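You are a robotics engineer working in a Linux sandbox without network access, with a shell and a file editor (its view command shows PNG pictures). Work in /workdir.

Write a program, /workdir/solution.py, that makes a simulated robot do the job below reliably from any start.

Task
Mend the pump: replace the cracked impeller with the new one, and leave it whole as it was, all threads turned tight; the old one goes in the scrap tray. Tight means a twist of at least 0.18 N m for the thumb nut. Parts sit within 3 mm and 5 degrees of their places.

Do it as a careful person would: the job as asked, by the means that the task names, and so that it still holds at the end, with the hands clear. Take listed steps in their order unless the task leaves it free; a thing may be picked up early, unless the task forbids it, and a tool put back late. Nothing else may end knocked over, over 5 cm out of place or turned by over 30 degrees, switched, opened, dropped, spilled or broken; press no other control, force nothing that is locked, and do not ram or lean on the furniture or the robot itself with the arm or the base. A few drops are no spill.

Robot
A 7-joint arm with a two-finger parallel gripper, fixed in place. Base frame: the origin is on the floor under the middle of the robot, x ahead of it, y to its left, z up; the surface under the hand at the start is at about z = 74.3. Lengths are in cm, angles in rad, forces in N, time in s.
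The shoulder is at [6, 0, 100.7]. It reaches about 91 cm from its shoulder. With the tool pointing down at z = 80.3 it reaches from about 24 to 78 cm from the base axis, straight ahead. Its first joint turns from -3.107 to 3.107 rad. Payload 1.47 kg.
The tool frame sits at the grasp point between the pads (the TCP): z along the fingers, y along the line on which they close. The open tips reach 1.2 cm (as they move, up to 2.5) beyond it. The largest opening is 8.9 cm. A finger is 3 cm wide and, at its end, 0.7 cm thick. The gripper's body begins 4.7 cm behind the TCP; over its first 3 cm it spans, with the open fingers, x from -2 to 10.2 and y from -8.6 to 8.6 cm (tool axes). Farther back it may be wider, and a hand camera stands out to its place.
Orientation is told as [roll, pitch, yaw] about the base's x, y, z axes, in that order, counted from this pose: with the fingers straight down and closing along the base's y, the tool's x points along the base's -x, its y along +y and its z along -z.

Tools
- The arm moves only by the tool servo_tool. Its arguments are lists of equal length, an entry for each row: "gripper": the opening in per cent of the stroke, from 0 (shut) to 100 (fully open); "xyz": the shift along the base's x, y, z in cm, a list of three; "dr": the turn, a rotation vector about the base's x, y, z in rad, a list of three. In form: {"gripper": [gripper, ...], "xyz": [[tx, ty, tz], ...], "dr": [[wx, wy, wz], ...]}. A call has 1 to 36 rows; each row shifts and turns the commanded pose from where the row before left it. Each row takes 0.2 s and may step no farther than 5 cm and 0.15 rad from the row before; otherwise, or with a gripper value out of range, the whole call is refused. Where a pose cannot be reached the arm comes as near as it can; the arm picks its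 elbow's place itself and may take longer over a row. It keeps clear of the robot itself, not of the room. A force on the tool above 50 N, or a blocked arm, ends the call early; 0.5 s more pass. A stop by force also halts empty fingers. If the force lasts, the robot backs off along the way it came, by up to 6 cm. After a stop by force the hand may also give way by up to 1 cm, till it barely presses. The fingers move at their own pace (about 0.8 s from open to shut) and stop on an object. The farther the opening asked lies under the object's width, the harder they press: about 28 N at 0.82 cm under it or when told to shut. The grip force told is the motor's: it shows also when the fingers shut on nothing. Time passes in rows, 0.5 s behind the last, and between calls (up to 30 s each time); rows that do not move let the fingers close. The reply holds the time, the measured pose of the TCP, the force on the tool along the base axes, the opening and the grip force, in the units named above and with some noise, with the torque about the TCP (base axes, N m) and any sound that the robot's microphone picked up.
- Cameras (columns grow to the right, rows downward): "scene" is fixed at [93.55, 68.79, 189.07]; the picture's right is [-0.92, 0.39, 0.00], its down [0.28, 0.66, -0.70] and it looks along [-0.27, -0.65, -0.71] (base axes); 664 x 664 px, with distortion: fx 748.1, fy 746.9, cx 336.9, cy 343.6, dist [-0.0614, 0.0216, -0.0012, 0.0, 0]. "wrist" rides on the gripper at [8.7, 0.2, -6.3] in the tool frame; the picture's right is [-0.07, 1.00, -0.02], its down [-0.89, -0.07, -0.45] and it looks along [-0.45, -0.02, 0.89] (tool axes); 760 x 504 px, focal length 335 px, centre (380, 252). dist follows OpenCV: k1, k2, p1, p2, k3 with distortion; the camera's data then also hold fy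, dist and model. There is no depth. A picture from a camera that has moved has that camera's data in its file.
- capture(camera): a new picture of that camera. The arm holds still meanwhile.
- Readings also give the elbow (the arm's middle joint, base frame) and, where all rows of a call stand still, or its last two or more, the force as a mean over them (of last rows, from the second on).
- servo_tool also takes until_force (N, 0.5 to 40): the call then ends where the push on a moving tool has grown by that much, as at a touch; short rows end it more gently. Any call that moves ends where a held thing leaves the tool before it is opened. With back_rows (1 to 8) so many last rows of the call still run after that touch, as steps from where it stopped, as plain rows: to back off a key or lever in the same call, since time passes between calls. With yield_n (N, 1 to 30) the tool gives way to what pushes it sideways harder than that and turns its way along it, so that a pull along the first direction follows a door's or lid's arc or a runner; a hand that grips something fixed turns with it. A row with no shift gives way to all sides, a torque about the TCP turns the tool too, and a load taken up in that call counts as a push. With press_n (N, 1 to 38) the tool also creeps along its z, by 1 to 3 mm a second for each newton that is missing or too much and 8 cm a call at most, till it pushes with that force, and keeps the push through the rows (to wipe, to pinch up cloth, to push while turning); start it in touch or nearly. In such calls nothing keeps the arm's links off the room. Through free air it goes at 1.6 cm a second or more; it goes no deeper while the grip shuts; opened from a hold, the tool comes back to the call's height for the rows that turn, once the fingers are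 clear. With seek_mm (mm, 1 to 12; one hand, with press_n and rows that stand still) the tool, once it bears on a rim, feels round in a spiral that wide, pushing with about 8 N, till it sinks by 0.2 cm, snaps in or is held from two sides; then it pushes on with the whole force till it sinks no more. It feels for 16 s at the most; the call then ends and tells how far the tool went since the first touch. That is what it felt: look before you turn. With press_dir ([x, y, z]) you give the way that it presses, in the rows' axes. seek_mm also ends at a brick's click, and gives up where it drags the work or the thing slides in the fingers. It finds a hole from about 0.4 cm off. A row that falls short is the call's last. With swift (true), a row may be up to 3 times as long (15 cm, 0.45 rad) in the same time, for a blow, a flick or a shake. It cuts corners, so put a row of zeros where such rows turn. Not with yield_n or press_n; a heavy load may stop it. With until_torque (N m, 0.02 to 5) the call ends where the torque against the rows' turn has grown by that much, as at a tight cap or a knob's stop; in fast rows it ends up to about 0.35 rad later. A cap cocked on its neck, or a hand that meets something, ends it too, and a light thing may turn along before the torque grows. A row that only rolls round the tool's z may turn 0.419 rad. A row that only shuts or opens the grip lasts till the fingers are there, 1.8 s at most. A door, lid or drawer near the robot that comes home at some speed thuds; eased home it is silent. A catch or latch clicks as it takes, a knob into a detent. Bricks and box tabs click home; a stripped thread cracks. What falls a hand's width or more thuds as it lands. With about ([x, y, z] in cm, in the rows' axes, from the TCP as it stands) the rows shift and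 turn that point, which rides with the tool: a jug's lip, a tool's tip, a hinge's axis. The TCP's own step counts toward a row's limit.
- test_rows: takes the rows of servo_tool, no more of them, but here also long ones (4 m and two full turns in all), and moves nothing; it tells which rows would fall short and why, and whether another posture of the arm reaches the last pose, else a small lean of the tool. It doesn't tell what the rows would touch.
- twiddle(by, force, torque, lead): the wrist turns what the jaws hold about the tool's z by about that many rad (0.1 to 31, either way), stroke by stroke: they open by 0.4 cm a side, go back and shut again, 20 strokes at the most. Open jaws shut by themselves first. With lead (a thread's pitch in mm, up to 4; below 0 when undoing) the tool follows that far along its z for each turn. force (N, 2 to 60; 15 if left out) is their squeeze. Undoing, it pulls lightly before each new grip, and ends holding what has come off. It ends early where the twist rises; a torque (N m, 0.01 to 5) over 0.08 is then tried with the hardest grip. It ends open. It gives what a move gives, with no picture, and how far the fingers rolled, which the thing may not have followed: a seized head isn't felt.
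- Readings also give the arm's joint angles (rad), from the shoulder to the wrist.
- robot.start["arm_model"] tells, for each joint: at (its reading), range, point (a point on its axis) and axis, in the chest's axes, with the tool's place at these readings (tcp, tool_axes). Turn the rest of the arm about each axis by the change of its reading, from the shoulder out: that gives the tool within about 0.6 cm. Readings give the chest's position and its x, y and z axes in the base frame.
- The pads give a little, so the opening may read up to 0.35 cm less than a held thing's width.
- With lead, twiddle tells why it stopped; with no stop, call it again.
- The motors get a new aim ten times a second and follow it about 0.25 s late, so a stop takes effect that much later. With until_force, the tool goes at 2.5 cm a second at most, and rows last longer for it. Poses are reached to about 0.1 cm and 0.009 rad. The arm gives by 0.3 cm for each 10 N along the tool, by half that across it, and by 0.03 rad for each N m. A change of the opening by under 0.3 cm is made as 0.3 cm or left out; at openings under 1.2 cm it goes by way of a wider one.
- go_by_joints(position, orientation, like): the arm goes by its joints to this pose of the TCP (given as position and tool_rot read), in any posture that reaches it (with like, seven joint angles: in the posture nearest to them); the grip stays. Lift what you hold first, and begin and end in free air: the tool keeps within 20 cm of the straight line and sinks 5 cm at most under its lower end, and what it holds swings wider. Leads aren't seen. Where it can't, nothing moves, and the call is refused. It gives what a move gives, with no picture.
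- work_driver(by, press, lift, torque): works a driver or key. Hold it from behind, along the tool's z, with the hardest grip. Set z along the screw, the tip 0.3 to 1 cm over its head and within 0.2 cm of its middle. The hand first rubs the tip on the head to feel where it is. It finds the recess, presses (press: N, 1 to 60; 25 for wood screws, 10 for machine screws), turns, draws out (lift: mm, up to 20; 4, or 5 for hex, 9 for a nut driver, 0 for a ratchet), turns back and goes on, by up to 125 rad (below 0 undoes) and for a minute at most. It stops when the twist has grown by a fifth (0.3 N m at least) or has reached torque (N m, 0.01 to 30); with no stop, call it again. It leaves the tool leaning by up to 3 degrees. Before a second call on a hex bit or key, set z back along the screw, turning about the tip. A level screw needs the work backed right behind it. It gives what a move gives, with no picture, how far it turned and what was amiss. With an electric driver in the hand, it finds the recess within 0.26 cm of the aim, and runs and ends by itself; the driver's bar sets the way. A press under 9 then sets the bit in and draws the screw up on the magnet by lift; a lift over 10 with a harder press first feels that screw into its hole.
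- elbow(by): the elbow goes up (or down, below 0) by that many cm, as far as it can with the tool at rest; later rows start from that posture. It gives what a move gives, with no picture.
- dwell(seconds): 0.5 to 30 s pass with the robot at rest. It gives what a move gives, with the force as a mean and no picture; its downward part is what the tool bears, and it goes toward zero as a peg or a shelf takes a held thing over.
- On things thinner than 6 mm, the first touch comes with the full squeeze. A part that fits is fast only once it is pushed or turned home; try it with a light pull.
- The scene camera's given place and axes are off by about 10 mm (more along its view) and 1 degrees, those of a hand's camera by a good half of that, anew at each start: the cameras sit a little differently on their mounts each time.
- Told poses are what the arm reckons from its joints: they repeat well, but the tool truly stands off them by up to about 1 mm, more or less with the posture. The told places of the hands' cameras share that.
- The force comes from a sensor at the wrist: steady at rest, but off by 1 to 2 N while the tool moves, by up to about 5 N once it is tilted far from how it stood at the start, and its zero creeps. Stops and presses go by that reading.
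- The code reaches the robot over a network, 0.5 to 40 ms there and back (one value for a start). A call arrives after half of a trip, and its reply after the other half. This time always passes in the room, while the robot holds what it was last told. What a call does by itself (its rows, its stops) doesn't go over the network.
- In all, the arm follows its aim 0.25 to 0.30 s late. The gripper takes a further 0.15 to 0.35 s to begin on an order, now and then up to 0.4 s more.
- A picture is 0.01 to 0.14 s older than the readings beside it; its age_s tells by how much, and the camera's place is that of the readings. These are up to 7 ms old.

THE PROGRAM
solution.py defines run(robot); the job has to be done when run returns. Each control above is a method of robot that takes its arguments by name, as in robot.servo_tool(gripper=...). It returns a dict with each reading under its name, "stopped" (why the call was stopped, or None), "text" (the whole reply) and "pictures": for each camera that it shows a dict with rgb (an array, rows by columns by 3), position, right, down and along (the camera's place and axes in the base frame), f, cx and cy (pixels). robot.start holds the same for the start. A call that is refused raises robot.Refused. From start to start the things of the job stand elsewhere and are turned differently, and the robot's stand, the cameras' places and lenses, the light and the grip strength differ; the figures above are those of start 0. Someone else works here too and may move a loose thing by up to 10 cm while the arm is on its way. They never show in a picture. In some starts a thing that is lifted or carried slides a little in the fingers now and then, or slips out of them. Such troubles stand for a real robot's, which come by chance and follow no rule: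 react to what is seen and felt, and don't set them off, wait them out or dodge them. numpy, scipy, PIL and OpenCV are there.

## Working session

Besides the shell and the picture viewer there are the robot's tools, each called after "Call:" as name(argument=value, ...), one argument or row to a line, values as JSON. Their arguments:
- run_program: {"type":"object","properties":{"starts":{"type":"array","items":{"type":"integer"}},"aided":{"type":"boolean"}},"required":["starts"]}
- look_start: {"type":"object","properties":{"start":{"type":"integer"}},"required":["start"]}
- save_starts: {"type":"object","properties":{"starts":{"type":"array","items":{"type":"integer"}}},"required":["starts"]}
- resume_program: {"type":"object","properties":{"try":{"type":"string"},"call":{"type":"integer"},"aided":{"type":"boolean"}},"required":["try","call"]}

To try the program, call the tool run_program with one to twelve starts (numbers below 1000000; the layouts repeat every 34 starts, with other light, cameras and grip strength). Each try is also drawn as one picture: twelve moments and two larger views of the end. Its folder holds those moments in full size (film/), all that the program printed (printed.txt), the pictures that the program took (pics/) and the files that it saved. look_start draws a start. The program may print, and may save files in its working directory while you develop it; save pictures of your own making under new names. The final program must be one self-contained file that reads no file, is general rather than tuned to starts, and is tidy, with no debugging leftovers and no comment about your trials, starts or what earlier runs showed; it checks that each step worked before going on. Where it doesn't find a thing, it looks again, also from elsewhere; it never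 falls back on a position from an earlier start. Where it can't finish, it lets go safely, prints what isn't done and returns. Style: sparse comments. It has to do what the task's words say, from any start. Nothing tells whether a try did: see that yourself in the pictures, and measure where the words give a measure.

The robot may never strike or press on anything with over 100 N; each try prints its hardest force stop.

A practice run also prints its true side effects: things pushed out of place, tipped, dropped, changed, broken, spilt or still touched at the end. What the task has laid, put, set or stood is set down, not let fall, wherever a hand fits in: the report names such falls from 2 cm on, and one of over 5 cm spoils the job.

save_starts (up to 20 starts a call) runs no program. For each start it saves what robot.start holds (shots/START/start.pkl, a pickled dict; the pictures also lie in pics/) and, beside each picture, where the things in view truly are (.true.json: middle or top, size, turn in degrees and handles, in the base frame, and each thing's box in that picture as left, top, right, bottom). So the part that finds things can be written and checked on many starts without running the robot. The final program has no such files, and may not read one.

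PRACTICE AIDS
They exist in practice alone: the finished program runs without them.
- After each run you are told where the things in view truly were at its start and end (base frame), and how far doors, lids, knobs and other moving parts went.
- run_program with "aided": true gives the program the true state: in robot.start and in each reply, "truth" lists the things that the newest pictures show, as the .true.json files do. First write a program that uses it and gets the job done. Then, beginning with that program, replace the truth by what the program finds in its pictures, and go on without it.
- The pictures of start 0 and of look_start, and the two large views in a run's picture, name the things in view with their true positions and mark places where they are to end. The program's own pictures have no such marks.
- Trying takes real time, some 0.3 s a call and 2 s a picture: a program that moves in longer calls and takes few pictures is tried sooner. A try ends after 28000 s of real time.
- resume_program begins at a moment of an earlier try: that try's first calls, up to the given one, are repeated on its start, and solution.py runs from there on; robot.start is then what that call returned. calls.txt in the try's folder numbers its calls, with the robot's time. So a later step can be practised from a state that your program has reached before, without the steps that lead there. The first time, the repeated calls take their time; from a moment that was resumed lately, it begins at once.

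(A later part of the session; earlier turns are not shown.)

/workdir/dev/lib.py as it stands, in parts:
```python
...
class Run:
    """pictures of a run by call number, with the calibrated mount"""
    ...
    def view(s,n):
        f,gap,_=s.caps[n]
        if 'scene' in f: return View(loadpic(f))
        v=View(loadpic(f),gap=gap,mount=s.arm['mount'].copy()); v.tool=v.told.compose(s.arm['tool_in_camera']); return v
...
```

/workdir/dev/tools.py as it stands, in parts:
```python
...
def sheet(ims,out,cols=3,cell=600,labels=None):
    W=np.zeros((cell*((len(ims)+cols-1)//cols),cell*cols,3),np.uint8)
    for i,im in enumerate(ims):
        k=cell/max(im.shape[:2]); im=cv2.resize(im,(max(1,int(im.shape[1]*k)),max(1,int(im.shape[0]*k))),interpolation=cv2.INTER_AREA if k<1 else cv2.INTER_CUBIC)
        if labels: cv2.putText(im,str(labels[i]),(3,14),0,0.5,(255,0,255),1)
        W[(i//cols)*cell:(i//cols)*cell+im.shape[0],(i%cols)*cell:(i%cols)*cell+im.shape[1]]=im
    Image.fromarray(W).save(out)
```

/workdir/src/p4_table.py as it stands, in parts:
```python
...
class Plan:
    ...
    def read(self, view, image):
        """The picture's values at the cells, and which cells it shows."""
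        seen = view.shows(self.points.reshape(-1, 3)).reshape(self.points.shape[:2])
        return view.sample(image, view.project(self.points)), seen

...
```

```bash
cd /workdir && cat src/p6_job.py
```

```text
# ---------------------------------------------------------------- the job

TABLE = 74.3  # roughly; measured at each start
SURE = 0.55   # the agreement from which a shape counts as seen
PITCH = 0.1
TIGHT, TIGHTEN_TO = 0.18, 0.28

# The hand's body from above, for a yaw of 0, and the discs that cover the tall part of the pump.
HAND = np.array([4.5 * heading(a) for a in np.arange(0, 6.2, np.pi / 4)]
                + [[x, y, 0] for x in (-2.2, 2.2) for y in (-8.8, -6.5, 6.5, 8.8)]
                + [[x, y, 0] for x in (-11, -8) for y in (-4, 0, 4)])
PUMP_DISCS = np.array([[0, 0, 6.2], [STUD, 0, 1.7], [-STUD, 0, 1.7], [SPOUT[0], SPOUT[1] + 1.2, 1.5]])


class Job:
    def __init__(self, robot):
        self.robot, self.arm = robot, Arm(robot)
        self.nuts = [make_nut(side) for side in (-1, 1)]
        self.strainer, self.housing = make_strainer(), make_housing()
        self.old, self.new = make_impeller("cracked impeller"), make_impeller("new impeller")
        self.covers = [self.housing, self.strainer] + self.nuts
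        self.whole = make_pump(self.covers)
        self.pump = self.tray = self.bare = None
        self.spots, self.bad_spots = {}, []

    # ------------------------------------------------------------ getting about

    @property
    def scale(self):
        return self.pump.scale

    @property
    def table(self):
        return self.pump.p[2]

    @property
    def top(self):
        return self.table + self.whole.height * self.scale

    @property
    def work_yaw(self):
        """The hand's yaw at the pump: the fingers close across the line of the studs."""
        return min((self.pump.yaw, self.pump.yaw + np.pi), key=lambda yaw: abs(self.arm.roll_at(self.pump.p, yaw)))

    def home(self, part):
        return self.pump.compose(part.seat)

    def rise_clear(self):
        arm = self.arm
        if arm.tool.p[2] < self.top + 5.5:
            arm.move(arm.pointing_down(at_height(arm.tool.p, self.top + 7), arm.yaw), step=3.0)

    def travel(self, point, yaw, height=None):
        """Up, and over everything to above a point."""
        self.rise_clear()
        point = at_height(point, self.top + 7 if height is None else height)
        if self.arm.fly(self.arm.pointing_down(point, yaw)):
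            raise Trouble("the arm met something on its way")

    def pump_distance(self, points):
        offsets = self.pump.to_local(points)[..., None, :2] - PUMP_DISCS[:, :2]
        return self.scale * (np.linalg.norm(offsets, axis=-1) - PUMP_DISCS[:, 2]).min(-1)

    def roomy_yaws(self, point, yaws):
        """These yaws of the hand, sorted by the room that it has for going down at a point."""
        def room(yaw):
            body = point + HAND @ yaw_matrix(yaw).T
            roll = abs(self.arm.roll_at(point, yaw))
            return (min(self.pump_distance(body).min(), 2.5) + Plan(self.pump).lookup(self.bare, body).mean()
                    - 0.05 * abs(wrap(yaw - self.work_yaw)) - 10 * (roll > Arm.ROLL))
        return sorted(yaws, key=room, reverse=True)

    # ------------------------------------------------------------ the survey

    def glimpses(self):
        arm, pictures = self.arm, self.robot.start["pictures"]
        yield View(pictures["wrist"], arm.tool, arm.gap)
        yield View(pictures["scene"])
        for azimuth in (-0.7, -1.4, 0.0, 0.7, 1.4):
            point = at_height(arm.shoulder + 48 * heading(azimuth), TABLE + 40)
            arm.fly(arm.pointing_down(point, arm.yaw_at(point, -2.6)))
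            yield arm.look()

    def spot_pump(self, view, near, radius):
        shape, near = self.whole.shape, at_height(near, TABLE)
        if radius > 20:
            board = shape.only(shape.rows[:, 2] == BOARD[2])
            poses = search(view, self.whole, near, radius, (0.95, 1.0, 1.05), keep=10, sketch=board)
        else:
            poses = search(view, self.whole, near, radius, np.arange(0.86, 1.15, 0.02), keep=3)
        poses = [fit([view], shape, pose, [1, 1, 1.5, 0.015, 0.015, 0.1, 0.04]) for pose in poses]
        best = max(poses, key=lambda pose: agreement([view], shape, pose), default=None)
        return turned_right([view], self.whole, best) if best and agreement([view], shape, best) > SURE else None

    def find_pump(self):
        arm = self.arm
        for view in self.glimpses():
            pose = self.spot_pump(view, np.zeros(3), 85)
            if pose:
                arm.fly(arm.pointing_down(at_height(pose.p, TABLE + 32), arm.yaw_at(pose.p, -2.5)))
                view = arm.look()
                pose = self.spot_pump(view, pose.p, 9)
            if pose:
                self.pump = pose
                return view
        raise Trouble("the pump is not to be seen")

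    def survey(self):
        """Measures the pump together with the wrist camera's mount, and maps the table."""
        arm = self.arm
        views = [self.find_pump()]
        for roll in (-2.5, -1.2, 0.0, 1.3, 2.6):
            self.travel(self.pump.p, arm.yaw_at(self.pump.p, roll), self.top + 8)
            views.append(arm.look())
        views += islice(self.lookouts(None), 2)
        sightings = [(view, self.spot_pump(view, self.pump.p, 3)) for view in views]
        sightings = [(view, pose) for view, pose in sightings if pose]
        for _, pose in sightings:
            alike = [(view, other) for view, other in sightings if abs(wrap(other.yaw - pose.yaw)) < 0.2]
            if len(alike) >= 5:
                break
        else:
            raise Trouble("the pump could not be measured")
        spread, mount_spread = [2, 2, 2, 0, 0, 0.1, 0.1], [0.6] * 3 + [0.012] * 3
        pose = reconcile(alike, self.whole.shape, spread, mount_spread)
        self.pump = fit(views, self.whole.shape, pose, spread, (4, 3, 3, 2, 2, 2), mount_spread)
        self.feel_height()
        self.bare = np.any([bare_table(view, self.pump) for view in views], axis=0)
        for view in views[::-1]:
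            if self.tray is None:
                self.tray = find_tray(view, self.pump)
            self.new.pose = self.new.pose or self.seek(view, self.new, self.pump.p, 50)
        for part in self.covers:
            part.pose = self.home(part)
            self.spots[part] = self.choose_spot(part)
        if self.tray is None:
            self.locate_tray()
        if self.new.pose is None:
            self.locate(self.new)

    def feel_height(self):
        """Level pictures can't tell the camera's height from the pump's; a touch can."""
        arm = self.arm
        self.travel(self.pump.p, self.work_yaw)
        arm.jaws(0)
        if not arm.rise(-8, step=0.25, until_force=2.5):
            raise Trouble("the pump's top is not where it was seen")
        error = arm.tool.p[2] - finger_reach(0) - self.top
        arm.rise(3)
        self.pump = self.pump.shifted(UP * error)
        arm.mount[:3] -= error * arm.tool_in_camera.R[:, 2]

    def choose_spot(self, part):
        """A bare place near the pump for a part, and the hand's yaw there."""
        plan = Plan(self.pump)
        free = self.bare.copy()
        taken = [(point, other.span + 2) for other, (point, _) in self.spots.items() if other is not part]
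        for point, radius in taken + self.bad_spots:
            free &= np.linalg.norm(plan.points - point, axis=-1) > radius
        for_part, for_hand = plan.clearance(free), plan.clearance(self.bare)
        points = plan.points[::2, ::2].reshape(-1, 3)
        out = np.linalg.norm(points[:, :2] - self.arm.shoulder[:2], axis=1)
        points = points[(out > 30) & (out < 66) & (plan.lookup(for_part, points) > 3)]
        local = plan.frame.to_local(points)
        near = np.linalg.norm(local, axis=1) + 0.5 * np.abs(local[:, 1]) - np.minimum(plan.lookup(for_hand, points), 9)
        near -= 60 * plan.lookup(ndimage.gaussian_filter(self.bare.astype(float), 12 / plan.CELL), points)
        outline = self.scale * part.shape.rows[::6, :3] @ yaw_matrix(self.pump.yaw - self.work_yaw).T
        best = (np.inf, None, None)
        for yaw in self.work_yaw + np.arange(8) * np.pi / 4:
            body = points[:, None] + HAND @ yaw_matrix(yaw).T
            room = plan.lookup(for_part, points[:, None] + outline @ yaw_matrix(yaw).T).min(1)
            rolls = np.array([self.arm.roll_at(point, yaw) for point in points])
            fits = (room > 2.5) & (self.pump_distance(body).min(1) > 3) & (np.abs(rolls) < 2.6)
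            cost = (near + 40 * (plan.lookup(for_hand, body) < 1).mean(1) + 1.5 * abs(wrap(yaw - self.work_yaw)))
            if fits.any() and cost[fits].min() < best[0]:
                best = (cost[fits].min(), points[fits][cost[fits].argmin()], yaw)
        if best[1] is None:
            raise Trouble(f"there is no room to set the {part.name} down")
        return best[1:]

    # ------------------------------------------------------------ finding loose things

    def lookouts(self, near):
        """Views of the table: first from over a point, then from places round the pump."""
        arm = self.arm
        if near is not None:
            self.travel(near, arm.yaw_at(near, np.clip(arm.roll, -2.4, 2.4)))
            yield arm.look()
        outward = heading(arm.azimuth(self.pump.p))
        for along, across, roll in ((-17, -15, 2.7), (-17, 15, -2.7), (-9, 18, 0), (-9, -18, 0), (-3, -22, 1.6)):
            point = self.pump.p + along * outward + across * np.cross(UP, outward)
            self.travel(point, arm.yaw_at(point, roll), self.table + 36)
            yield arm.look()

    def locate_tray(self):
        for view in self.lookouts(self.tray):
            tray = find_tray(view, self.pump)
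            if tray is not None:
                self.tray = tray
                return
        raise Trouble("the scrap tray is not to be seen")

    def seek(self, view, part, near, radius):
        """The likeliest sighting of a part standing at the height of near, or None."""
        twins = [other for other in self.nuts + [self.old, self.new]
                 if other is not part and other.width == part.width and other.pose]
        best, most = None, -np.inf
        for pose in search(view, part, near, radius, (self.scale,), keep=3 if radius < 5 else 8):
            pose = fit([view], part.shape, pose, [1, 1, 0.1, 0, 0, 0.2 * bool(part.period), 0])
            pose = turned_right([view], part, pose)
            merit = agreement([view], part.shape, pose)
            if merit < SURE or any(np.linalg.norm(pose.p - twin.pose.p) < part.span for twin in twins):
                continue
            if part is self.new and not is_yellow(colour_of(view, part, pose)):
                continue
            if part in self.nuts and not np.all(np.diff(colour_of(view, part, pose)) < 0.02):
                continue
            merit -= 0.1 * flat_distance(pose.p, near) / max(radius, 10)
            if merit > most:
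                best, most = pose, merit
        return best

    def locate(self, part):
        near = part.pose and at_height(part.pose.p, self.table)
        for count, view in enumerate(self.lookouts(near)):
            if near is not None and count == 0:
                pose = self.seek(view, part, near, 2) or self.seek(view, part, near, 16)
            else:
                pose = self.seek(view, part, self.pump.p, 50)
            if pose:
                part.pose = pose
                return
        raise Trouble(f"the {part.name} is not to be seen")

    # ------------------------------------------------------------ taking and setting down

    def grip_pose(self, part, yaw, lift=0.0):
        point, reach = part.pose.to_world(UP * part.tips), finger_reach(part.width * self.scale)
        tool = self.arm.pointing_down(point + UP * (reach + lift), yaw)
        return Pose(point - reach * tool.R[:, 2] + UP * (lift + 1.5 * abs(tool.R[2, 0])), tool.R)

    def open_for(self, part):
        self.arm.jaws(part.width * self.scale + (1.1 if part in self.nuts else 1.5))

    def overhead(self, part, yaw):
        point = part.pose.p + 6.5 * heading(yaw)
        self.travel(point, yaw)
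        self.arm.move(self.arm.pointing_down(point + 11 * UP, yaw))
        return self.arm.look()

    def hover(self, part, yaw):
        """Brings the open fingers just over a part; tells whether they got there."""
        self.travel(part.pose.p, yaw)
        self.open_for(part)
        return not self.arm.move(self.grip_pose(part, yaw, (part.height - part.tips) * self.scale + 1.0), until_force=6)

    def close_on(self, part, yaw):
        """From just over a part, takes it; tells whether the fingers hold it."""
        arm = self.arm
        arm.settle(self.grip_pose(part, yaw, (part.height - part.tips) * self.scale + 0.4), 0.1)
        if arm.move(self.grip_pose(part, yaw), step=0.3, until_force=4):
            return False
        arm.settle(self.grip_pose(part, yaw))
        return self.shut_on(part)

    def shut_on(self, part):
        arm = self.arm
        arm.jaws(0)
        if abs(arm.gap - part.width * self.scale) > 0.4:
            self.open_for(part)
            return False
        arm.held, part.in_hand = part, arm.tool.inverse().compose(part.pose)
        return True

    def grip_yaws(self, part):
        """The hand's yaws for taking a loose part, best first."""
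        if part in (self.housing, self.strainer):
            yaws = part.pose.yaw + np.array([0, np.pi])
        elif part is self.new:
            yaws = part.pose.yaw + self.work_yaw - self.home(part).yaw + np.arange(12) * np.pi / 6
        else:
            yaws = self.work_yaw + np.arange(12) * np.pi / 6
        return self.roomy_yaws(part.pose.p, yaws)

    def fetch(self, part):
        """Finds a loose part and takes it up."""
        arm, bumps = self.arm, 0
        for _ in range(6):
            self.locate(part)
            yaws = self.grip_yaws(part)
            yaw, seen = yaws[bumps % len(yaws)], part.pose
            if part is self.new:
                seen = part.pose = self.seek(self.overhead(part, yaw), part, seen.p, 2) or seen
            if not self.hover(part, yaw):
                bumps += 1
                continue
            pose = self.seek(arm.look(), part, seen.p, 2)
            if pose:
                if part is self.new:
                    pose = Pose(pose.p, seen.yaw + wrap(pose.yaw - seen.yaw, np.pi / 3), pose.scale)
                part.pose = pose
                if part in (self.housing, self.strainer):
                    yaw += wrap(pose.yaw - seen.yaw, np.pi)
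                if self.close_on(part, yaw):
                    arm.rise(2.0, step=0.7)
                    return
        raise Trouble(f"the {part.name} could not be picked up")

    def check_grip(self, part):
        """Sees how the part sits in the fingers now."""
        view = self.arm.look()
        pose = find_in_hand(view, part, view.tool.compose(part.in_hand))
        if pose:
            part.in_hand = view.tool.inverse().compose(pose)
        return pose is not None

    def carrying(self, part, point, yaw):
        """The tool's pose for holding a part upright at a point, leaning only where the reach needs it."""
        turned = Pose(point, yaw_matrix(yaw) @ TOOL_DOWN).compose(part.in_hand).yaw
        tool = Pose(point, turned, self.scale).compose(part.in_hand.inverse())
        lean = self.arm.pointing_down(tool.p, 0.0).R @ TOOL_DOWN
        return Pose(point + lean @ (tool.p - point), lean @ tool.R)

    def lowest(self, part):
        pose = self.arm.tool.compose(part.in_hand)
        return pose.to_world(part.shape.rows[:, :3] * [1, 1, 0])[:, 2].min()

    def let_go(self, part):
        pose = self.arm.tool.compose(part.in_hand)
        part.pose = Pose(pose.p, pose.yaw, self.scale)
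        self.open_for(part)
        self.arm.rise((part.height - part.tips) * self.scale + 1.0, step=0.7)

    def set_down(self, part, point, yaw, slack=0.6):
        """Lowers the part till it stands; keeps hold of it if it meets something else."""
        arm = self.arm
        self.travel(point, yaw)
        self.check_grip(part)
        above = self.carrying(part, point + UP * 1.2, yaw)
        above = above.shifted(UP * part.span * np.sin(above.compose(part.in_hand).tilt))
        stands = arm.move(above, until_force=5) or arm.touch(3.5)
        if stands and self.lowest(part) - point[2] < slack:
            self.let_go(part)
            return True
        return False

    def park(self, part):
        for _ in range(4):
            point, yaw = self.spots[part]
            if self.set_down(part, point, yaw):
                return
            self.bad_spots.append((point, part.span + 2))
            self.spots[part] = self.choose_spot(part)
        raise Trouble(f"the {part.name} could not be set down")

    # ------------------------------------------------------------ stripping the pump

    def regrip(self, nut, roll):
        """Lets go of a nut on its stud, rolls the wrist round and takes the nut again."""
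        arm = self.arm
        self.open_for(nut)
        target = self.grip_pose(nut, arm.yaw_at(nut.pose.p, roll))
        arm.spin(roll - arm.roll, rise=target.p[2] - arm.tool.p[2])
        arm.settle(target, 0.1)
        if not self.shut_on(nut):
            raise Trouble("a thumb nut is not on its stud")

    def unscrew(self, nut):
        arm, stroke = self.arm, 2 * Arm.ROLL
        yaw = arm.yaw_at(nut.pose.p, -Arm.ROLL)
        if not (self.hover(nut, yaw) and self.close_on(nut, yaw)):
            raise Trouble("a thumb nut could not be gripped")
        for _ in range(16):
            rise = PITCH * stroke / (2 * np.pi)
            arm.spin(stroke, rise)
            if arm.strain(0.35, 4):
                arm.rise(2.0, step=0.5)
                return
            nut.pose = nut.pose.shifted(UP * rise)
            self.regrip(nut, -Arm.ROLL)
        raise Trouble("a thumb nut does not come off")

    def lift_off(self, part):
        arm = self.arm
        if not (self.hover(part, self.work_yaw) and self.close_on(part, self.work_yaw)):
            raise Trouble(f"the {part.name} could not be gripped")
        if arm.rise((STUD_TOP - part.seat.p[2]) * self.scale + 0.6, step=0.25, until_force=25):
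            raise Trouble(f"the {part.name} does not come off")

    def pull_impeller(self):
        arm, old = self.arm, self.old
        old.pose = self.home(old)
        self.overhead(old, self.work_yaw)
        self.hover(old, self.work_yaw)
        view = arm.look()
        old.pose = self.seek(view, old, old.pose.p, 1.5)
        if old.pose is None:
            raise Trouble("the cracked impeller is not to be seen")
        old.seat = self.new.seat = Pose(old.seat.p, old.pose.yaw - self.pump.yaw)
        old.pose = self.home(old)
        if not self.close_on(old, self.work_yaw):
            raise Trouble("the cracked impeller could not be gripped")
        arm.strain(1.8, 38)
        arm.rise(2, step=0.3)

    def scrap(self, part):
        for _ in range(4):
            self.locate_tray()
            yaw = self.roomy_yaws(self.tray, self.work_yaw + np.arange(12) * np.pi / 6)[0]
            if self.set_down(self.old, self.tray + UP * 0.6, yaw, slack=0.9):
                return
        raise Trouble("the cracked impeller could not be put in the tray")

    # ------------------------------------------------------------ building it up

    def seat_pose(self, part):
        """The tool's pose that holds the part on its seat, with the least roll of the wrist."""
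        turns = np.arange(0, 6.2, part.period)
        poses = [self.home(part).nudged(np.r_[0, 0, 0, 0, 0, angle, 0]).compose(part.in_hand.inverse()) for angle in turns]
        return min(poses, key=lambda tool: abs(self.arm.roll_at(tool.p, hand_yaw(tool))))

    def insert(self, part):
        """Lowers a part onto the studs or the shaft."""
        arm = self.arm
        entry = ((SHAFT_TOP if part is self.new else STUD_TOP) - part.seat.p[2]) * self.scale
        force = 18 if part is self.new else 4
        self.travel(self.pump.p, hand_yaw(self.seat_pose(part)))
        self.check_grip(part)
        arm.move(self.seat_pose(part).shifted(UP * (entry + 1.2)), until_force=5)
        for attempt in range(12):
            self.check_grip(part)
            nudge = 0.13 * heading(attempt * 2.4) * np.sqrt((attempt // 3 if part is self.new else attempt) / 2)
            target = self.seat_pose(part).shifted(nudge)
            arm.settle(target.shifted(UP * (entry + 0.6)), 0.1)
            arm.settle(target.shifted(UP * (entry + 0.25)), 0.04)
            arm.touch(entry + 0.7, 3)
            print("touch", part.name, round(arm.tool.p[2] - target.p[2], 2), 'entry', round(entry, 2), (arm.tool.p - target.p)[:2].round(2), file=LOG)
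            if arm.tool.p[2] - target.p[2] > 0.2:
                arm.strain(target.p[2] + 0.15 - arm.tool.p[2], force)
            left = arm.tool.p[2] - target.p[2]
            print("insert", part.name, round(left, 2), file=LOG)
            if left < (entry - 0.65 if part is self.new else 0.28):
                self.let_go(part)
                part.pose = self.home(part)
                return
            arm.rise(entry + 1.0 - left + 0.03 * force, step=0.4)
            if part is self.new:
                part.in_hand = part.in_hand.nudged(np.r_[0, 0, 0, 0, 0, np.pi / 3, 0])
        raise Trouble(f"the {part.name} does not go on")

    def press_home(self, part, force):
        arm = self.arm
        top = self.home(part).to_world(UP * part.height) + UP * finger_reach(0)
        arm.jaws(0)
        arm.settle(arm.pointing_down(at_height(top, arm.tool.p[2]), arm.yaw), 0.1)
        for _ in range(3):
            arm.touch(2.5)
            if force > 3:
                arm.strain(-2.0, force)
            left = arm.tool.p[2] - top[2]
            print("pressed", part.name, round(left, 2), file=LOG)
            arm.rise(1.5)
            if left < 0.25:
                return
        raise Trouble(f"the {part.name} does not go home")

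    def start_nut(self, nut):
        """Sets a nut on its stud and turns it till the thread holds it."""
        arm, seat = self.arm, self.home(nut).p
        yaw = arm.yaw_at(seat, Arm.ROLL)
        tip = at_height(seat, self.table + STUD_TOP * self.scale)
        for attempt in range(8):
            self.travel(seat, yaw)
            arm.move(self.carrying(nut, tip + UP * 1.0, yaw), until_force=5)
            self.check_grip(nut)
            target = self.carrying(nut, tip + 0.1 * heading(attempt * 2.4) * np.sqrt(attempt / 2), yaw)
            arm.settle(target.shifted(UP * 0.3), 0.04)
            arm.touch(1.2, 3)
            print("nut touch", (arm.tool.p - target.p).round(2), file=LOG)
            arm.rise(-0.2)
            axis = arm.tool.compose(nut.in_hand).p - arm.tool.p
            arm.spin(-5.2, -PITCH, pace=0.146, about=axis.tolist(), until_torque=0.12)
            height = arm.tool.compose(nut.in_hand).p[2]
            if not arm.strain(0.35, 5):
                nut.pose = Pose(at_height(seat, height), 0.0, self.scale)
                return
        raise Trouble("a thumb nut does not take on its thread")

    def tighten(self, nut):
        arm, stroke = self.arm, 2 * Arm.ROLL
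        for _ in range(14):
            self.regrip(nut, Arm.ROLL)
            fall = PITCH * stroke / (2 * np.pi)
            stopped = arm.spin(-stroke, -fall, pace=0.25, until_torque=0.1)
            nut.pose = nut.pose.shifted(-UP * PITCH * (Arm.ROLL - arm.roll) / (2 * np.pi))
            if stopped:
                break
        print("nut over seat", (nut.pose.p - self.home(nut).p).round(2), file=LOG)
        for torque in (0.27, 0.27, 0.27):
            self.regrip(nut, 1.5)
            print("tight", arm.spin(-3.4, pace=0.1, until_torque=torque), round(1.5 - arm.roll, 2), file=LOG)
        self.let_go(nut)
        nut.pose = self.home(nut)
        self.press_home(nut, 3)

    def persist(self, part, step):
        """Does a step with a part in hand, picking the part up again if it gets away."""
        for _ in range(5):
            try:
                if self.arm.held is not part:
                    self.fetch(part)
                return step(part)
            except Dropped:
                print("DROP", part.name, self.arm.reading["t"], self.arm.tool.p)
                self.arm.look(); self.robot.capture(camera="scene")
                part.pose = Pose(at_height(self.arm.tool.p, self.table), 0.0, self.scale)
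        raise Trouble(f"the {part.name} keeps slipping away")

    def run(self):
        self.survey()
        for nut in self.nuts:
            self.unscrew(nut)
            self.persist(nut, self.park)
        for part in (self.strainer, self.housing):
            self.lift_off(part)
            self.persist(part, self.park)
        self.pull_impeller()
        self.persist(self.old, self.scrap)
        self.persist(self.new, self.insert)
        self.press_home(self.new, 36)
        for part in (self.housing, self.strainer):
            self.persist(part, self.insert)
        self.press_home(self.strainer, 8)
        for nut in self.nuts:
            self.persist(nut, self.start_nut)
            self.tighten(nut)
        self.rise_clear()
```

```bash
cd /workdir && cat dev/build.sh dev/tail.py dev/x1.py dev/x2.py dev/lib.py dev/tools.py dev/short.sh dev/mont.py; ls runs | tail -30
```

```text
#!/bin/bash
# build.sh tail-file [state-file]
cd /workdir
cat src/p[1-6]*.py dev/tail.py > solution.py
if [ -n "$2" ]; then echo "BLOB='$(base64 -w0 $2)'; CALL=$(basename $2 .bin | cut -d_ -f2)" >> solution.py; fi
cat $1 >> solution.py
(cd /tmp && python -c "import runpy; runpy.run_path('/workdir/solution.py')")
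import pickle,time,sys,traceback,base64
LOG=open('log.txt','w',buffering=1)
def log(*a): print(*a,file=LOG)
SKIP=('t','position','tool_rot','wrist_force','ft_torque','finger_gap','gripper_force','joint angles','elbow','chest position','chest axes',"joints allow a turn about the tool's z of",'mean force','stops so far')
class Spy:
    def __init__(s,r): s.r=r; s.start=r.start; s.Refused=r.Refused; s.n=0
    def __getattr__(s,name):
        def f(**k):
            l=getattr(s.r,name)(**k); s.n+=1
            if name=='capture': log('  #%d capture'%s.n); return l
            if 'position' not in l: log('  #%d'%s.n,name,l['text']); return l
            o={a[-6:]:np.round(b,2).tolist() for a,b in k.items() if a not in('gripper','xyz','dr','like','orientation')}
            d=np.round(np.r_[np.sum(k['xyz'],0),np.sum(k['dr'],0)[2]],2).tolist() if 'xyz' in k else ''
            log('  #%d'%s.n,name[:5],len(k.get('xyz',[])),d,o or '','t',l['t'],'p',l['position'],'r',l['tool_rot'],'F',l['wrist_force'],'T',l['ft_torque'][2],'gap',l['finger_gap'],l['gripper_force'],'q3,7',l['joint angles'][2],l['joint angles'][6],[x[:60] for x in l['text'].split('\n') if x.split(':')[0] not in SKIP] or '')
            return l
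        return f
Pose.__repr__=lambda s:'<%s yaw %.1f tilt %.1f s %.3f>'%(s.p.round(2).tolist(),np.degrees(s.yaw),np.degrees(s.tilt),s.scale)
Part.__repr__=lambda s:s.name
def enc(x,parts):
    if isinstance(x,Pose): return ('P',x.p,x.R,x.scale)
    if isinstance(x,Part): return ('T',parts.index(x))
    if isinstance(x,dict): return ('D',[(enc(k,parts),enc(v,parts)) for k,v in x.items()])
    if isinstance(x,(list,tuple,set)): return ('L',type(x).__name__,[enc(v,parts) for v in x])
    return ('V',x)
def dec(x,parts):
    if x[0]=='P': return Pose(*x[1:])
    if x[0]=='T': return parts[x[1]]
    if x[0]=='D': return {dec(k,parts):dec(v,parts) for k,v in x[1]}
    if x[0]=='L': return dict(list=list,tuple=tuple,set=set)[x[1]](dec(v,parts) for v in x[2])
    return x[1]
def partsof(j): return j.covers+[j.old,j.new,j.whole]
def dump(j):
    P=partsof(j); keep=lambda o,skip:enc({k:v for k,v in vars(o).items() if k not in skip and not isinstance(v,Shape)},P)
    st=dict(job=keep(j,('robot','arm')),arm=keep(j.arm,('robot','reading')),parts=[keep(p,()) for p in P])
    import zlib; open('state_%d.bin'%j.robot.n,'wb').write(zlib.compress(pickle.dumps(st)))
def restore(robot,blob,n):
    import zlib; st=pickle.loads(zlib.decompress(base64.b64decode(blob))); spy=Spy(robot); spy.n=n
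    if 'position' not in spy.start: spy.start=spy.dwell(seconds=0.5)
    spy.start=dict(spy.start,pictures={'wrist':dict(rgb=np.zeros((9,9,3)),position=[0,0,0],right=[1,0,0],down=[0,1,0],along=[0,0,1],f=1,cx=1,cy=1)})
    j=Job(spy); P=partsof(j); vars(j).update(dec(st['job'],P)); vars(j.arm).update(dec(st['arm'],P))
    for p,s in zip(P,st['parts']): vars(p).update(dec(s,P))
    return j
def trace(name):
    f=getattr(Job,name)
    def g(self,*a,**k):
        sh=lambda x:x.round(2).tolist() if isinstance(x,np.ndarray) else round(x,2) if isinstance(x,float) else '' if isinstance(x,View) else x
        if name not in QUIET: log('>',name,*[sh(x) for x in a],'@',self.robot.n)
        if name in SAVE: dump(self)
        r=f(self,*a,**k)
        if name in ('seek','choose_spot'): log('<',name,*[sh(x) for x in a],'=',r,'%.2f'%agreement([a[0]],a[1].shape,r) if name=='seek' and r else '',np.round(colour_of(a[0],a[1],r),2) if name=='seek' and r else '')
        if name=='check_grip': log('< grip',a[0],r,'in hand',Pose([0,0,0],TOOL_DOWN).compose(a[0].in_hand))
        if name=='survey': log('< survey',self.pump,self.arm.mount.round(3),'tray',self.tray,'new',self.new.pose); pickle.dump((self.bare,self.pump.p,self.pump.yaw,[(p.name,s) for p,s in self.spots.items()]),open('bare.pkl','wb'))
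        return r
    setattr(Job,name,g)
QUIET=('seek','choose_spot','check_grip')
SAVE=('unscrew','park','lift_off','pull_impeller','scrap','fetch','insert','start_nut','tighten','press_home','inspect','locate')
for _n in SAVE+QUIET+('survey',):
    if hasattr(Job,_n): trace(_n)
def run(robot):
    job=Job(Spy(robot))
    try: job.run(); dump(job)
    except Trouble as e: print('TROUBLE',e); dump(job)
def run(robot):
    job=restore(robot,BLOB,205); arm=job.arm
    print(arm.strain(-2.0,42,0.35))
import glob
for f in sorted(glob.glob('src/p[1-5]*.py'))+['dev/tools.py']: exec(open(f).read())
import time,re
Pose.__repr__=lambda s:'<%s yaw %.1f tilt %.1f s %.3f>'%(s.p.round(2).tolist(),np.degrees(s.yaw),np.degrees(s.tilt),s.scale)
def truth(s):
    T={}
    for c in ('scene','wrist'):
        for t in json.load(open(f'shots/{s}/pics/000_{c}.true.json'))['things']:
            if 'centre' in t: T.setdefault(t['name'],t)
    return T
def truepump(s):
    T=truth(s%34); tp=T['pump strainer']
    return Pose(at_height(tp['centre'],T['new impeller']['foot_top_z'][0]),np.radians(tp['yaw']),tp['size'][0]/15.06)
def startviews(s):
    d=pickle.load(open(f'shots/{s}/start.pkl','rb'))
    tool=Pose(d['position'],Rotation.from_euler('xyz',d['tool_rot']).as_matrix()@TOOL_DOWN)
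    return View(d['pictures']['wrist'],tool,d['finger_gap']),View(d['pictures']['scene']),d
def runviews(run,s):
    w,_,_=startviews(s); tic=w.told.inverse().compose(w.tool); mount=np.zeros(6); out=[]
    for f in sorted(glob.glob(f'runs/{run:03d}_start{s}/pics/*_wrist.png')):
        if '000_' in f: continue
        v=View(loadpic(f),mount=mount); v.tool=v.told.compose(tic); out.append(v)
    return out
nuts=[make_nut(k) for k in (-1,1)]; strainer=make_strainer(); housing=make_housing(); imp=make_impeller('i'); pump=make_pump(nuts+[strainer,housing])
import zlib
def dec(x):
    if x[0]=='P': return Pose(*x[1:])
    if x[0]=='T': return x[1]
    if x[0]=='D': return {dec(k):dec(v) for k,v in x[1]}
    if x[0]=='L': return [dec(v) for v in x[2]]
    return x[1]
class Run:
    """pictures of a run by call number, with the calibrated mount"""
    def __init__(s,run,start):
        s.dir=d=f'runs/{run:03d}_start{start}'; s.start=start
        fs=sorted(glob.glob(d+'/state_*.bin'),key=lambda f:int(re.findall(r'_(\d+)\.bin',f)[0]))
        st=pickle.loads(zlib.decompress(open(fs[-1],'rb').read())); s.job=dec(st['job']); s.arm=dec(st['arm']); s.parts=[dec(p) for p in st['parts']]
        s.pump=s.job['pump']; s.lines=open(d+'/log.txt').read().split('\n')
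        pics=sorted((f for f in glob.glob(d+'/pics/*.png') if '/000_' not in f),key=lambda f:int(f.split('/')[-1].split('_')[0])); s.caps={}; gap=8.88; k=0
        for i,l in enumerate(s.lines):
            m=re.search(r' gap ([\d.]+)',l)
            if m: gap=float(m[1])
            m=re.match(r'  #(\d+) capture',l)
            if m and k<len(pics): s.caps[int(m[1])]=(pics[k],gap,s.lines[i+1]); k+=1
    def view(s,n):
        f,gap,_=s.caps[n]
        if 'scene' in f: return View(loadpic(f))
        v=View(loadpic(f),gap=gap,mount=s.arm['mount'].copy()); v.tool=v.told.compose(s.arm['tool_in_camera']); return v
    def find(s,pat): return [n for n,(f,g,l) in s.caps.items() if re.search(pat,l)]
def parsepose(l):
    m=re.search(r'<\[([^\]]+)\] yaw ([-\d.]+) tilt ([\d.]+) s ([\d.]+)>',l)
    return m and Pose([float(x) for x in m[1].split(',')],np.radians(float(m[2])),float(m[4]))
HANDF=Pose([0,0,0],TOOL_DOWN)
import json,glob,sys,os,pickle
from PIL import Image
def loadpic(path):
    d=json.load(open(path[:-4]+'.json')); d['rgb']=np.array(Image.open(path).convert('RGB')); return d
def draw(view,shape,pose,sc=2,crop=True,img=None,pad=15):
    e=Edges(view,shape,pose); off,cl=e.match(2)
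    im=cv2.resize(view.rgb,None,fx=sc,fy=sc,interpolation=cv2.INTER_CUBIC) if img is None else img
    for p,o,c in zip(e.px,off,cl):
        good=c*np.exp(-0.5*(o/0.9)**2)
        q=np.round((p+0.5)*sc-0.5).astype(int); cv2.circle(im,tuple(int(x) for x in q),1,(0,255,0) if good>0.5 else (255,0,0),-1)
    if crop and len(e.px):
        lo=np.maximum(e.px.min(0)-pad,0)*sc; hi=(e.px.max(0)+pad)*sc
        im=im[int(lo[1]):int(hi[1]),int(lo[0]):int(hi[0])]
    return im
def sheet(ims,out,cols=3,cell=600,labels=None):
    W=np.zeros((cell*((len(ims)+cols-1)//cols),cell*cols,3),np.uint8)
    for i,im in enumerate(ims):
        k=cell/max(im.shape[:2]); im=cv2.resize(im,(max(1,int(im.shape[1]*k)),max(1,int(im.shape[0]*k))),interpolation=cv2.INTER_AREA if k<1 else cv2.INTER_CUBIC)
        if labels: cv2.putText(im,str(labels[i]),(3,14),0,0.5,(255,0,255),1)
        W[(i//cols)*cell:(i//cols)*cell+im.shape[0],(i%cols)*cell:(i%cols)*cell+im.shape[1]]=im
    Image.fromarray(W).save(out)
#!/bin/bash
sed -E 's/ r \[[^]]*\]//; s/ q3,7 [-0-9.]+ [-0-9.]+//; s/ t [0-9.]+//; s/servo //; s/stopped in row ([0-9]+): the (force on the tool|torque)[^]]*/ST\1/; s/(gap [0-9.]+) [0-9.]+/\1/; s/, /,/g; s/ +/ /g' | cut -c1-${1:-170}
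import sys
from PIL import Image, ImageDraw
# mont.py out cols scale [crop l,t,r,b | -] files...
out,cols,sc,crop=sys.argv[1],int(sys.argv[2]),float(sys.argv[3]),sys.argv[4]
ims=[]
for f in sys.argv[5:]:
    im=Image.open(f).convert('RGB')
    if crop!='-': im=im.crop(tuple(int(x) for x in crop.split(',')))
    im=im.resize((int(im.width*sc),int(im.height*sc)),Image.LANCZOS)
    ImageDraw.Draw(im).text((3,3),'/'.join(f.split('/')[-3::2]),fill=(255,0,255)); ims.append(im)
w=max(i.width for i in ims); h=max(i.height for i in ims)
W=Image.new('RGB',(w*cols,h*((len(ims)+cols-1)//cols)))
for i,im in enumerate(ims): W.paste(im,((i%cols)*w,(i//cols)*h))
W.save(out)
014_start0
015_start0
015_start13
015_start25
015_start4
016_start4
017_start1
017_start13
017_start2
017_start25
017_start3
017_start5
017_start6
017_start7
017_start8
017_start9
018_start3
019_start7
020_start10
020_start11
020_start12
020_start13
020_start14
020_start15
020_start16
020_start17
020_start18
020_start3
020_start5
020_start7
```

View /workdir/start0/pics/000_scene.png

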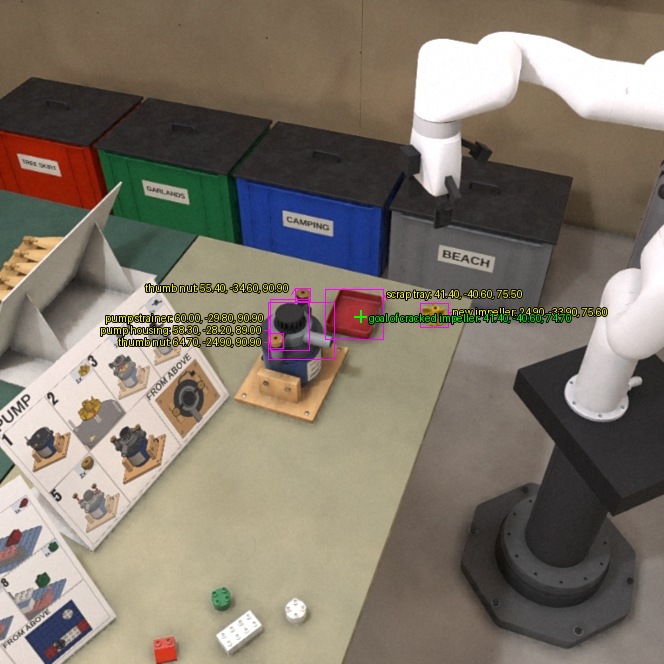

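```bash
cd /workdir && for d in runs/020_* runs/017_* runs/015_*; do echo "== $d"; cat $d/printed.txt | cut -c1-200 | tail -4; done; ls runs/020_start7 | head -50 | tr '\n' ' '
```

```text
== runs/020_start10
DROP housing 347.6 [ 60.1  -13.2   83.38]
== runs/020_start11
           ~~~~~~~~~~~~^^
Refused: it found no way there; nothing moved
== runs/020_start12
== runs/020_start13
DROP thumb nut 186.2 [ 68.86 -15.02 100.24]
DROP thumb nut 370.9 [ 23.47 -36.03 100.56]
TROUBLE the thumb nut could not be picked up
== runs/020_start14
== runs/020_start15
           ~~~~~~~~~~~~^^
Refused: it found no way there; nothing moved
== runs/020_start16
== runs/020_start17
== runs/020_start18
== runs/020_start3
DROP thumb nut 299.8 [ 61.48 -28.24  96.9 ]
== runs/020_start5
DROP housing 528.4 [ 69.69 -13.45  88.81]
== runs/020_start7
DROP thumb nut 147.1 [ 70.07 -11.67  92.98]
DROP thumb nut 177.1 [ 70.03 -11.67  89.11]
TROUBLE a thumb nut does not take on its thread
== runs/017_start1
DROP thumb nut 177.2 [66.54  5.64 88.81]
DROP thumb nut 646.4 [66.7   5.71 92.18]
== runs/017_start13
TROUBLE the new impeller does not go home
== runs/017_start2
== runs/017_start25
== runs/017_start3
DROP thumb nut 295.2 [ 66.68 -19.06  89.17]
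TROUBLE the cracked impeller slipped from the fingers
== runs/017_start5
TROUBLE the cracked impeller slipped from the fingers
== runs/017_start6
TROUBLE a thumb nut is not on its stud
== runs/017_start7
TROUBLE the new impeller does not go home
== runs/017_start8
== runs/017_start9
== runs/015_start0
DROP thumb nut 156.1 [ 52.02 -46.89  97.65]
TROUBLE a place is out of the arm's reach
== runs/015_start13
TROUBLE the new impeller does not go on
== runs/015_start25
TROUBLE the housing is not to be seen
== runs/015_start4
bare.pkl calls.txt film film.png log.txt pics printed.txt solution.py state_107.bin state_114.bin state_167.bin state_174.bin state_186.bin state_193.bin state_20.bin state_204.bin state_211.bin state_233.bin state_242.bin state_253.bin state_271.bin state_296.bin state_319.bin state_333.bin state_345.bin state_359.bin state_371.bin state_379.bin state_393.bin state_491.bin state_69.bin state_75.bin state_89.bin state_95.bin 
```

```bash
cd /workdir && for s in 3 5 7 10 13; do echo "== $s"; grep -n -i -B2 -A1 "left the\|leaves\|no longer\|thud\|slipp" runs/020_start$s/log.txt | dev/short.sh 220 | head -24; done
```

```text
== 3
171-> park thumb nut @ 158
172- #159 3 [0.0,0.0,3.17,-0.0] p [37.1,-47.56,97.32] F [-0.2,0.2,-0.5] T 0.0 gap 2.55 
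173: #160 go_by 0 {'sition': [66.8,-19.23,97.31]} p [61.48,-28.24,96.9] F [2.5,4.4,0.9] T 0.02 gap 0.0 ['heard: thud','stopped: the held thing left the tool; the commanded pose is']
174- #161 capture
== 5
327- #288 3 [0.0,0.0,2.0,0.0] p [69.77,-13.46,80.9] F [0.4,-0.5,-1.1] T 0.02 gap 3.65 
328-> insert housing @ 288
329: #289 7 [0.0,0.0,16.8,-0.0] p [69.69,-13.45,88.81] F [0.4,-0.4,-0.7] T 0.02 gap 0.04 ['stopped in row 3: the held thing left the tool; the commande']
330- #290 capture
== 7
82- #72 capture
83-< grip thumb nut True in hand <[-0.07,-0.02,-2.65] yaw -119.3 tilt 1.7 s 1.027>
84: #73 7 [-0.05,-0.04,-20.82,-0.0] {'_force': 5} p [70.07,-11.67,92.98] F [0.1,-0.2,0.0] T 0.01 gap 0.0 ['heard: thud','stopped in row 2: the held thing left the tool; the commande']
85- #74 capture
--
109- #92 capture
110-< grip thumb nut True in hand <[0.12,-0.05,-2.94] yaw -48.5 tilt 2.4 s 1.027>
111: #93 7 [-0.18,-0.12,-20.46,-0.0] {'_force': 5} p [70.03,-11.67,89.11] F [0.1,-0.6,0.3] T 0.0 gap 0.0 ['heard: thud','stopped in row 3: the held thing left the tool; the commande']
112- #94 capture
== 10
188- #169 capture
189-< grip housing True in hand <[0.02,-0.02,-4.77] yaw 0.1 tilt 0.0 s 0.975>
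190: #170 6 [0.01,-0.03,-17.85,0.0] {'_force': 5} p [60.1,-13.2,83.38] F [0.2,0.4,0.1] T 0.01 gap 0.0 ['stopped in row 5: the held thing left the tool; the commande']
191- #171 capture
== 13
102-> park thumb nut @ 92
103- #93 3 [0.0,0.0,3.19,0.0] p [51.84,-36.03,100.55] F [0.5,-0.7,-0.7] T 0.01 gap 2.75 
104: #94 go_by 0 {'sition': [69.87,-12.65,100.57]} p [68.86,-15.02,100.24] F [1.3,2.8,0.0] T 0.01 gap 0.0 ['heard: thud','stopped: the held thing left the tool; the commanded pose is']
105- #95 capture
--
216-> park thumb nut @ 191
217- #192 3 [0.0,0.0,3.28,0.0] p [41.68,-45.4,100.46] F [0.2,-0.1,-0.2] T 0.0 gap 2.79 
218: #193 go_by 0 {'sition': [23.5,-36.02,100.57]} p [23.46,-36.01,100.59] F [0.3,-0.3,0.2] T 0.01 gap 2.04 ['heard: thud']
219- #194 capture
220-< grip thumb nut True in hand <[1.08,-0.01,-3.01] yaw -110.9 tilt 21.9 s 1.080>
221: #195 7 [-0.04,-0.09,-21.23,-0.0] {'_force': 5} p [23.47,-36.03,100.56] F [0.4,-0.2,0.2] T 0.01 gap 0.0 ['stopped in row 1: the held thing left the tool; the commande']
222- #196 capture
```

```bash
cd /workdir && sed -n 221,262p runs/020_start13/log.txt | dev/short.sh 150; cat > /tmp/a.py <<'E'
exec(open('dev/lib.py').read())
r=Run(20,13); ns=[n for n in r.caps if n>=194][:6]; print(ns)
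sheet([r.view(n).rgb for n in ns],'v/a.png',cols=3,cell=660,labels=ns)
E
python /tmp/a.py
```

```text
 #195 7 [-0.04,-0.09,-21.23,-0.0] {'_force': 5} p [23.47,-36.03,100.56] F [0.4,-0.2,0.2] T 0.01 gap 0.0 ['stopped in row 1: the held thing left the to
 #196 capture
 #197 capture
> fetch thumb nut @ 197
> locate thumb nut @ 197
 #198 go_by 0 {'sition': [23.47,-36.03,100.57]} p [23.48,-36.04,100.56] F [0.4,-0.2,0.1] T 0.01 gap 0.0 
 #199 capture
< seek thumb nut [23.47,-36.03,74.96] 2 = None 
< seek thumb nut [23.47,-36.03,74.96] 16 = <[22.94,-47.72,74.95] yaw 0.0 tilt 0.0 s 1.080> 0.56 [4.98 4.83 4.21]
 #200 go_by 0 {'sition': [22.94,-47.72,100.57]} p [22.97,-47.73,100.55] F [0.2,-0.3,0.2] T 0.01 gap 0.0 
 #201 1 [0.0,0.0,0.0,0.0] p [22.97,-47.73,100.55] F [0.3,-0.2,0.2] T 0.01 gap 3.89 
 #202 7 [-0.03,0.01,-20.42,-0.0] {'_force': 6} p [22.92,-47.7,80.12] F [0.2,-0.4,0.6] T 0.01 gap 3.89 
 #203 capture
< seek thumb nut [22.94,-47.72,74.95] 2 = None 
> locate thumb nut @ 203
 #204 8 [0.0,0.0,20.45,0.0] p [22.96,-47.67,100.61] F [0.3,-0.4,0.1] T 0.01 gap 3.89 
 #205 go_by 0 {'sition': [22.94,-47.72,100.57]} p [22.98,-47.67,100.57] F [0.3,-0.4,0.3] T 0.01 gap 3.89 
 #206 capture
< seek thumb nut [22.94,-47.72,74.96] 2 = None 
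< seek thumb nut [22.94,-47.72,74.96] 16 = None 
 #207 go_by 0 {'sition': [24.02,-39.21,110.96]} p [23.98,-39.21,110.92] F [0.4,-0.5,0.2] T 0.01 gap 3.89 
 #208 capture
< seek thumb nut [46.65,-40.61,74.96] 50 = <[39.93,-23.67,74.96] yaw 0.0 tilt 0.0 s 1.080> 0.65 [5.54 5.55 5.21]
 #209 go_by 0 {'sition': [39.93,-23.67,100.57]} p [39.9,-23.65,100.56] F [0.4,-0.5,0.0] T 0.01 gap 3.89 
 #210 1 [0.0,0.0,0.0,0.0] p [39.9,-23.65,100.56] F [0.3,-0.7,0.3] T 0.01 gap 3.89 
 #211 7 [0.03,-0.02,-20.43,-0.0] {'_force': 6} p [39.95,-23.64,80.08] F [0.3,-0.4,0.2] T 0.01 gap 3.89 
 #212 capture
< seek thumb nut [39.93,-23.67,74.96] 2 = None 
> locate thumb nut @ 212
 #213 8 [0.0,0.0,20.49,-0.0] p [39.99,-23.66,100.62] F [0.3,-0.2,0.2] T 0.0 gap 3.89 
 #214 go_by 0 {'sition': [39.93,-23.67,100.57]} p [39.91,-23.61,100.5] F [0.3,-0.3,0.3] T 0.01 gap 3.89 
 #215 capture
< seek thumb nut [39.93,-23.67,74.96] 2 = <[40.17,-23.45,74.93] yaw 0.0 tilt 0.0 s 1.080> 0.81 [5.14 5.03 4.4 ]
 #216 go_by 0 {'sition': [40.17,-23.45,100.57]} p [40.15,-23.49,100.51] F [0.3,-0.3,0.2] T 0.01 gap 3.89 
 #217 1 [0.0,0.0,0.0,0.0] p [40.14,-23.49,100.5] F [0.3,-0.3,0.2] T 0.01 gap 3.89 
 #218 7 [0.03,0.04,-20.39,-0.0] {'_force': 6} p [40.21,-23.39,80.16] F [0.5,0.1,0.4] T 0.01 gap 3.89 
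 #219 capture
< seek thumb nut [40.17,-23.45,74.93] 2 = None 
> locate thumb nut @ 219
 #220 8 [0.0,0.0,20.41,-0.0] p [40.27,-23.4,100.61] F [0.1,-0.1,0.2] T 0.01 gap 3.89 
 #221 go_by 0 {'sition': [40.17,-23.45,100.57]} p [40.12,-23.48,100.58] F [0.4,0.0,0.3] T 0.01 gap 3.89 
 #222 capture
[194, 196, 197, 199, 203, 206]
```

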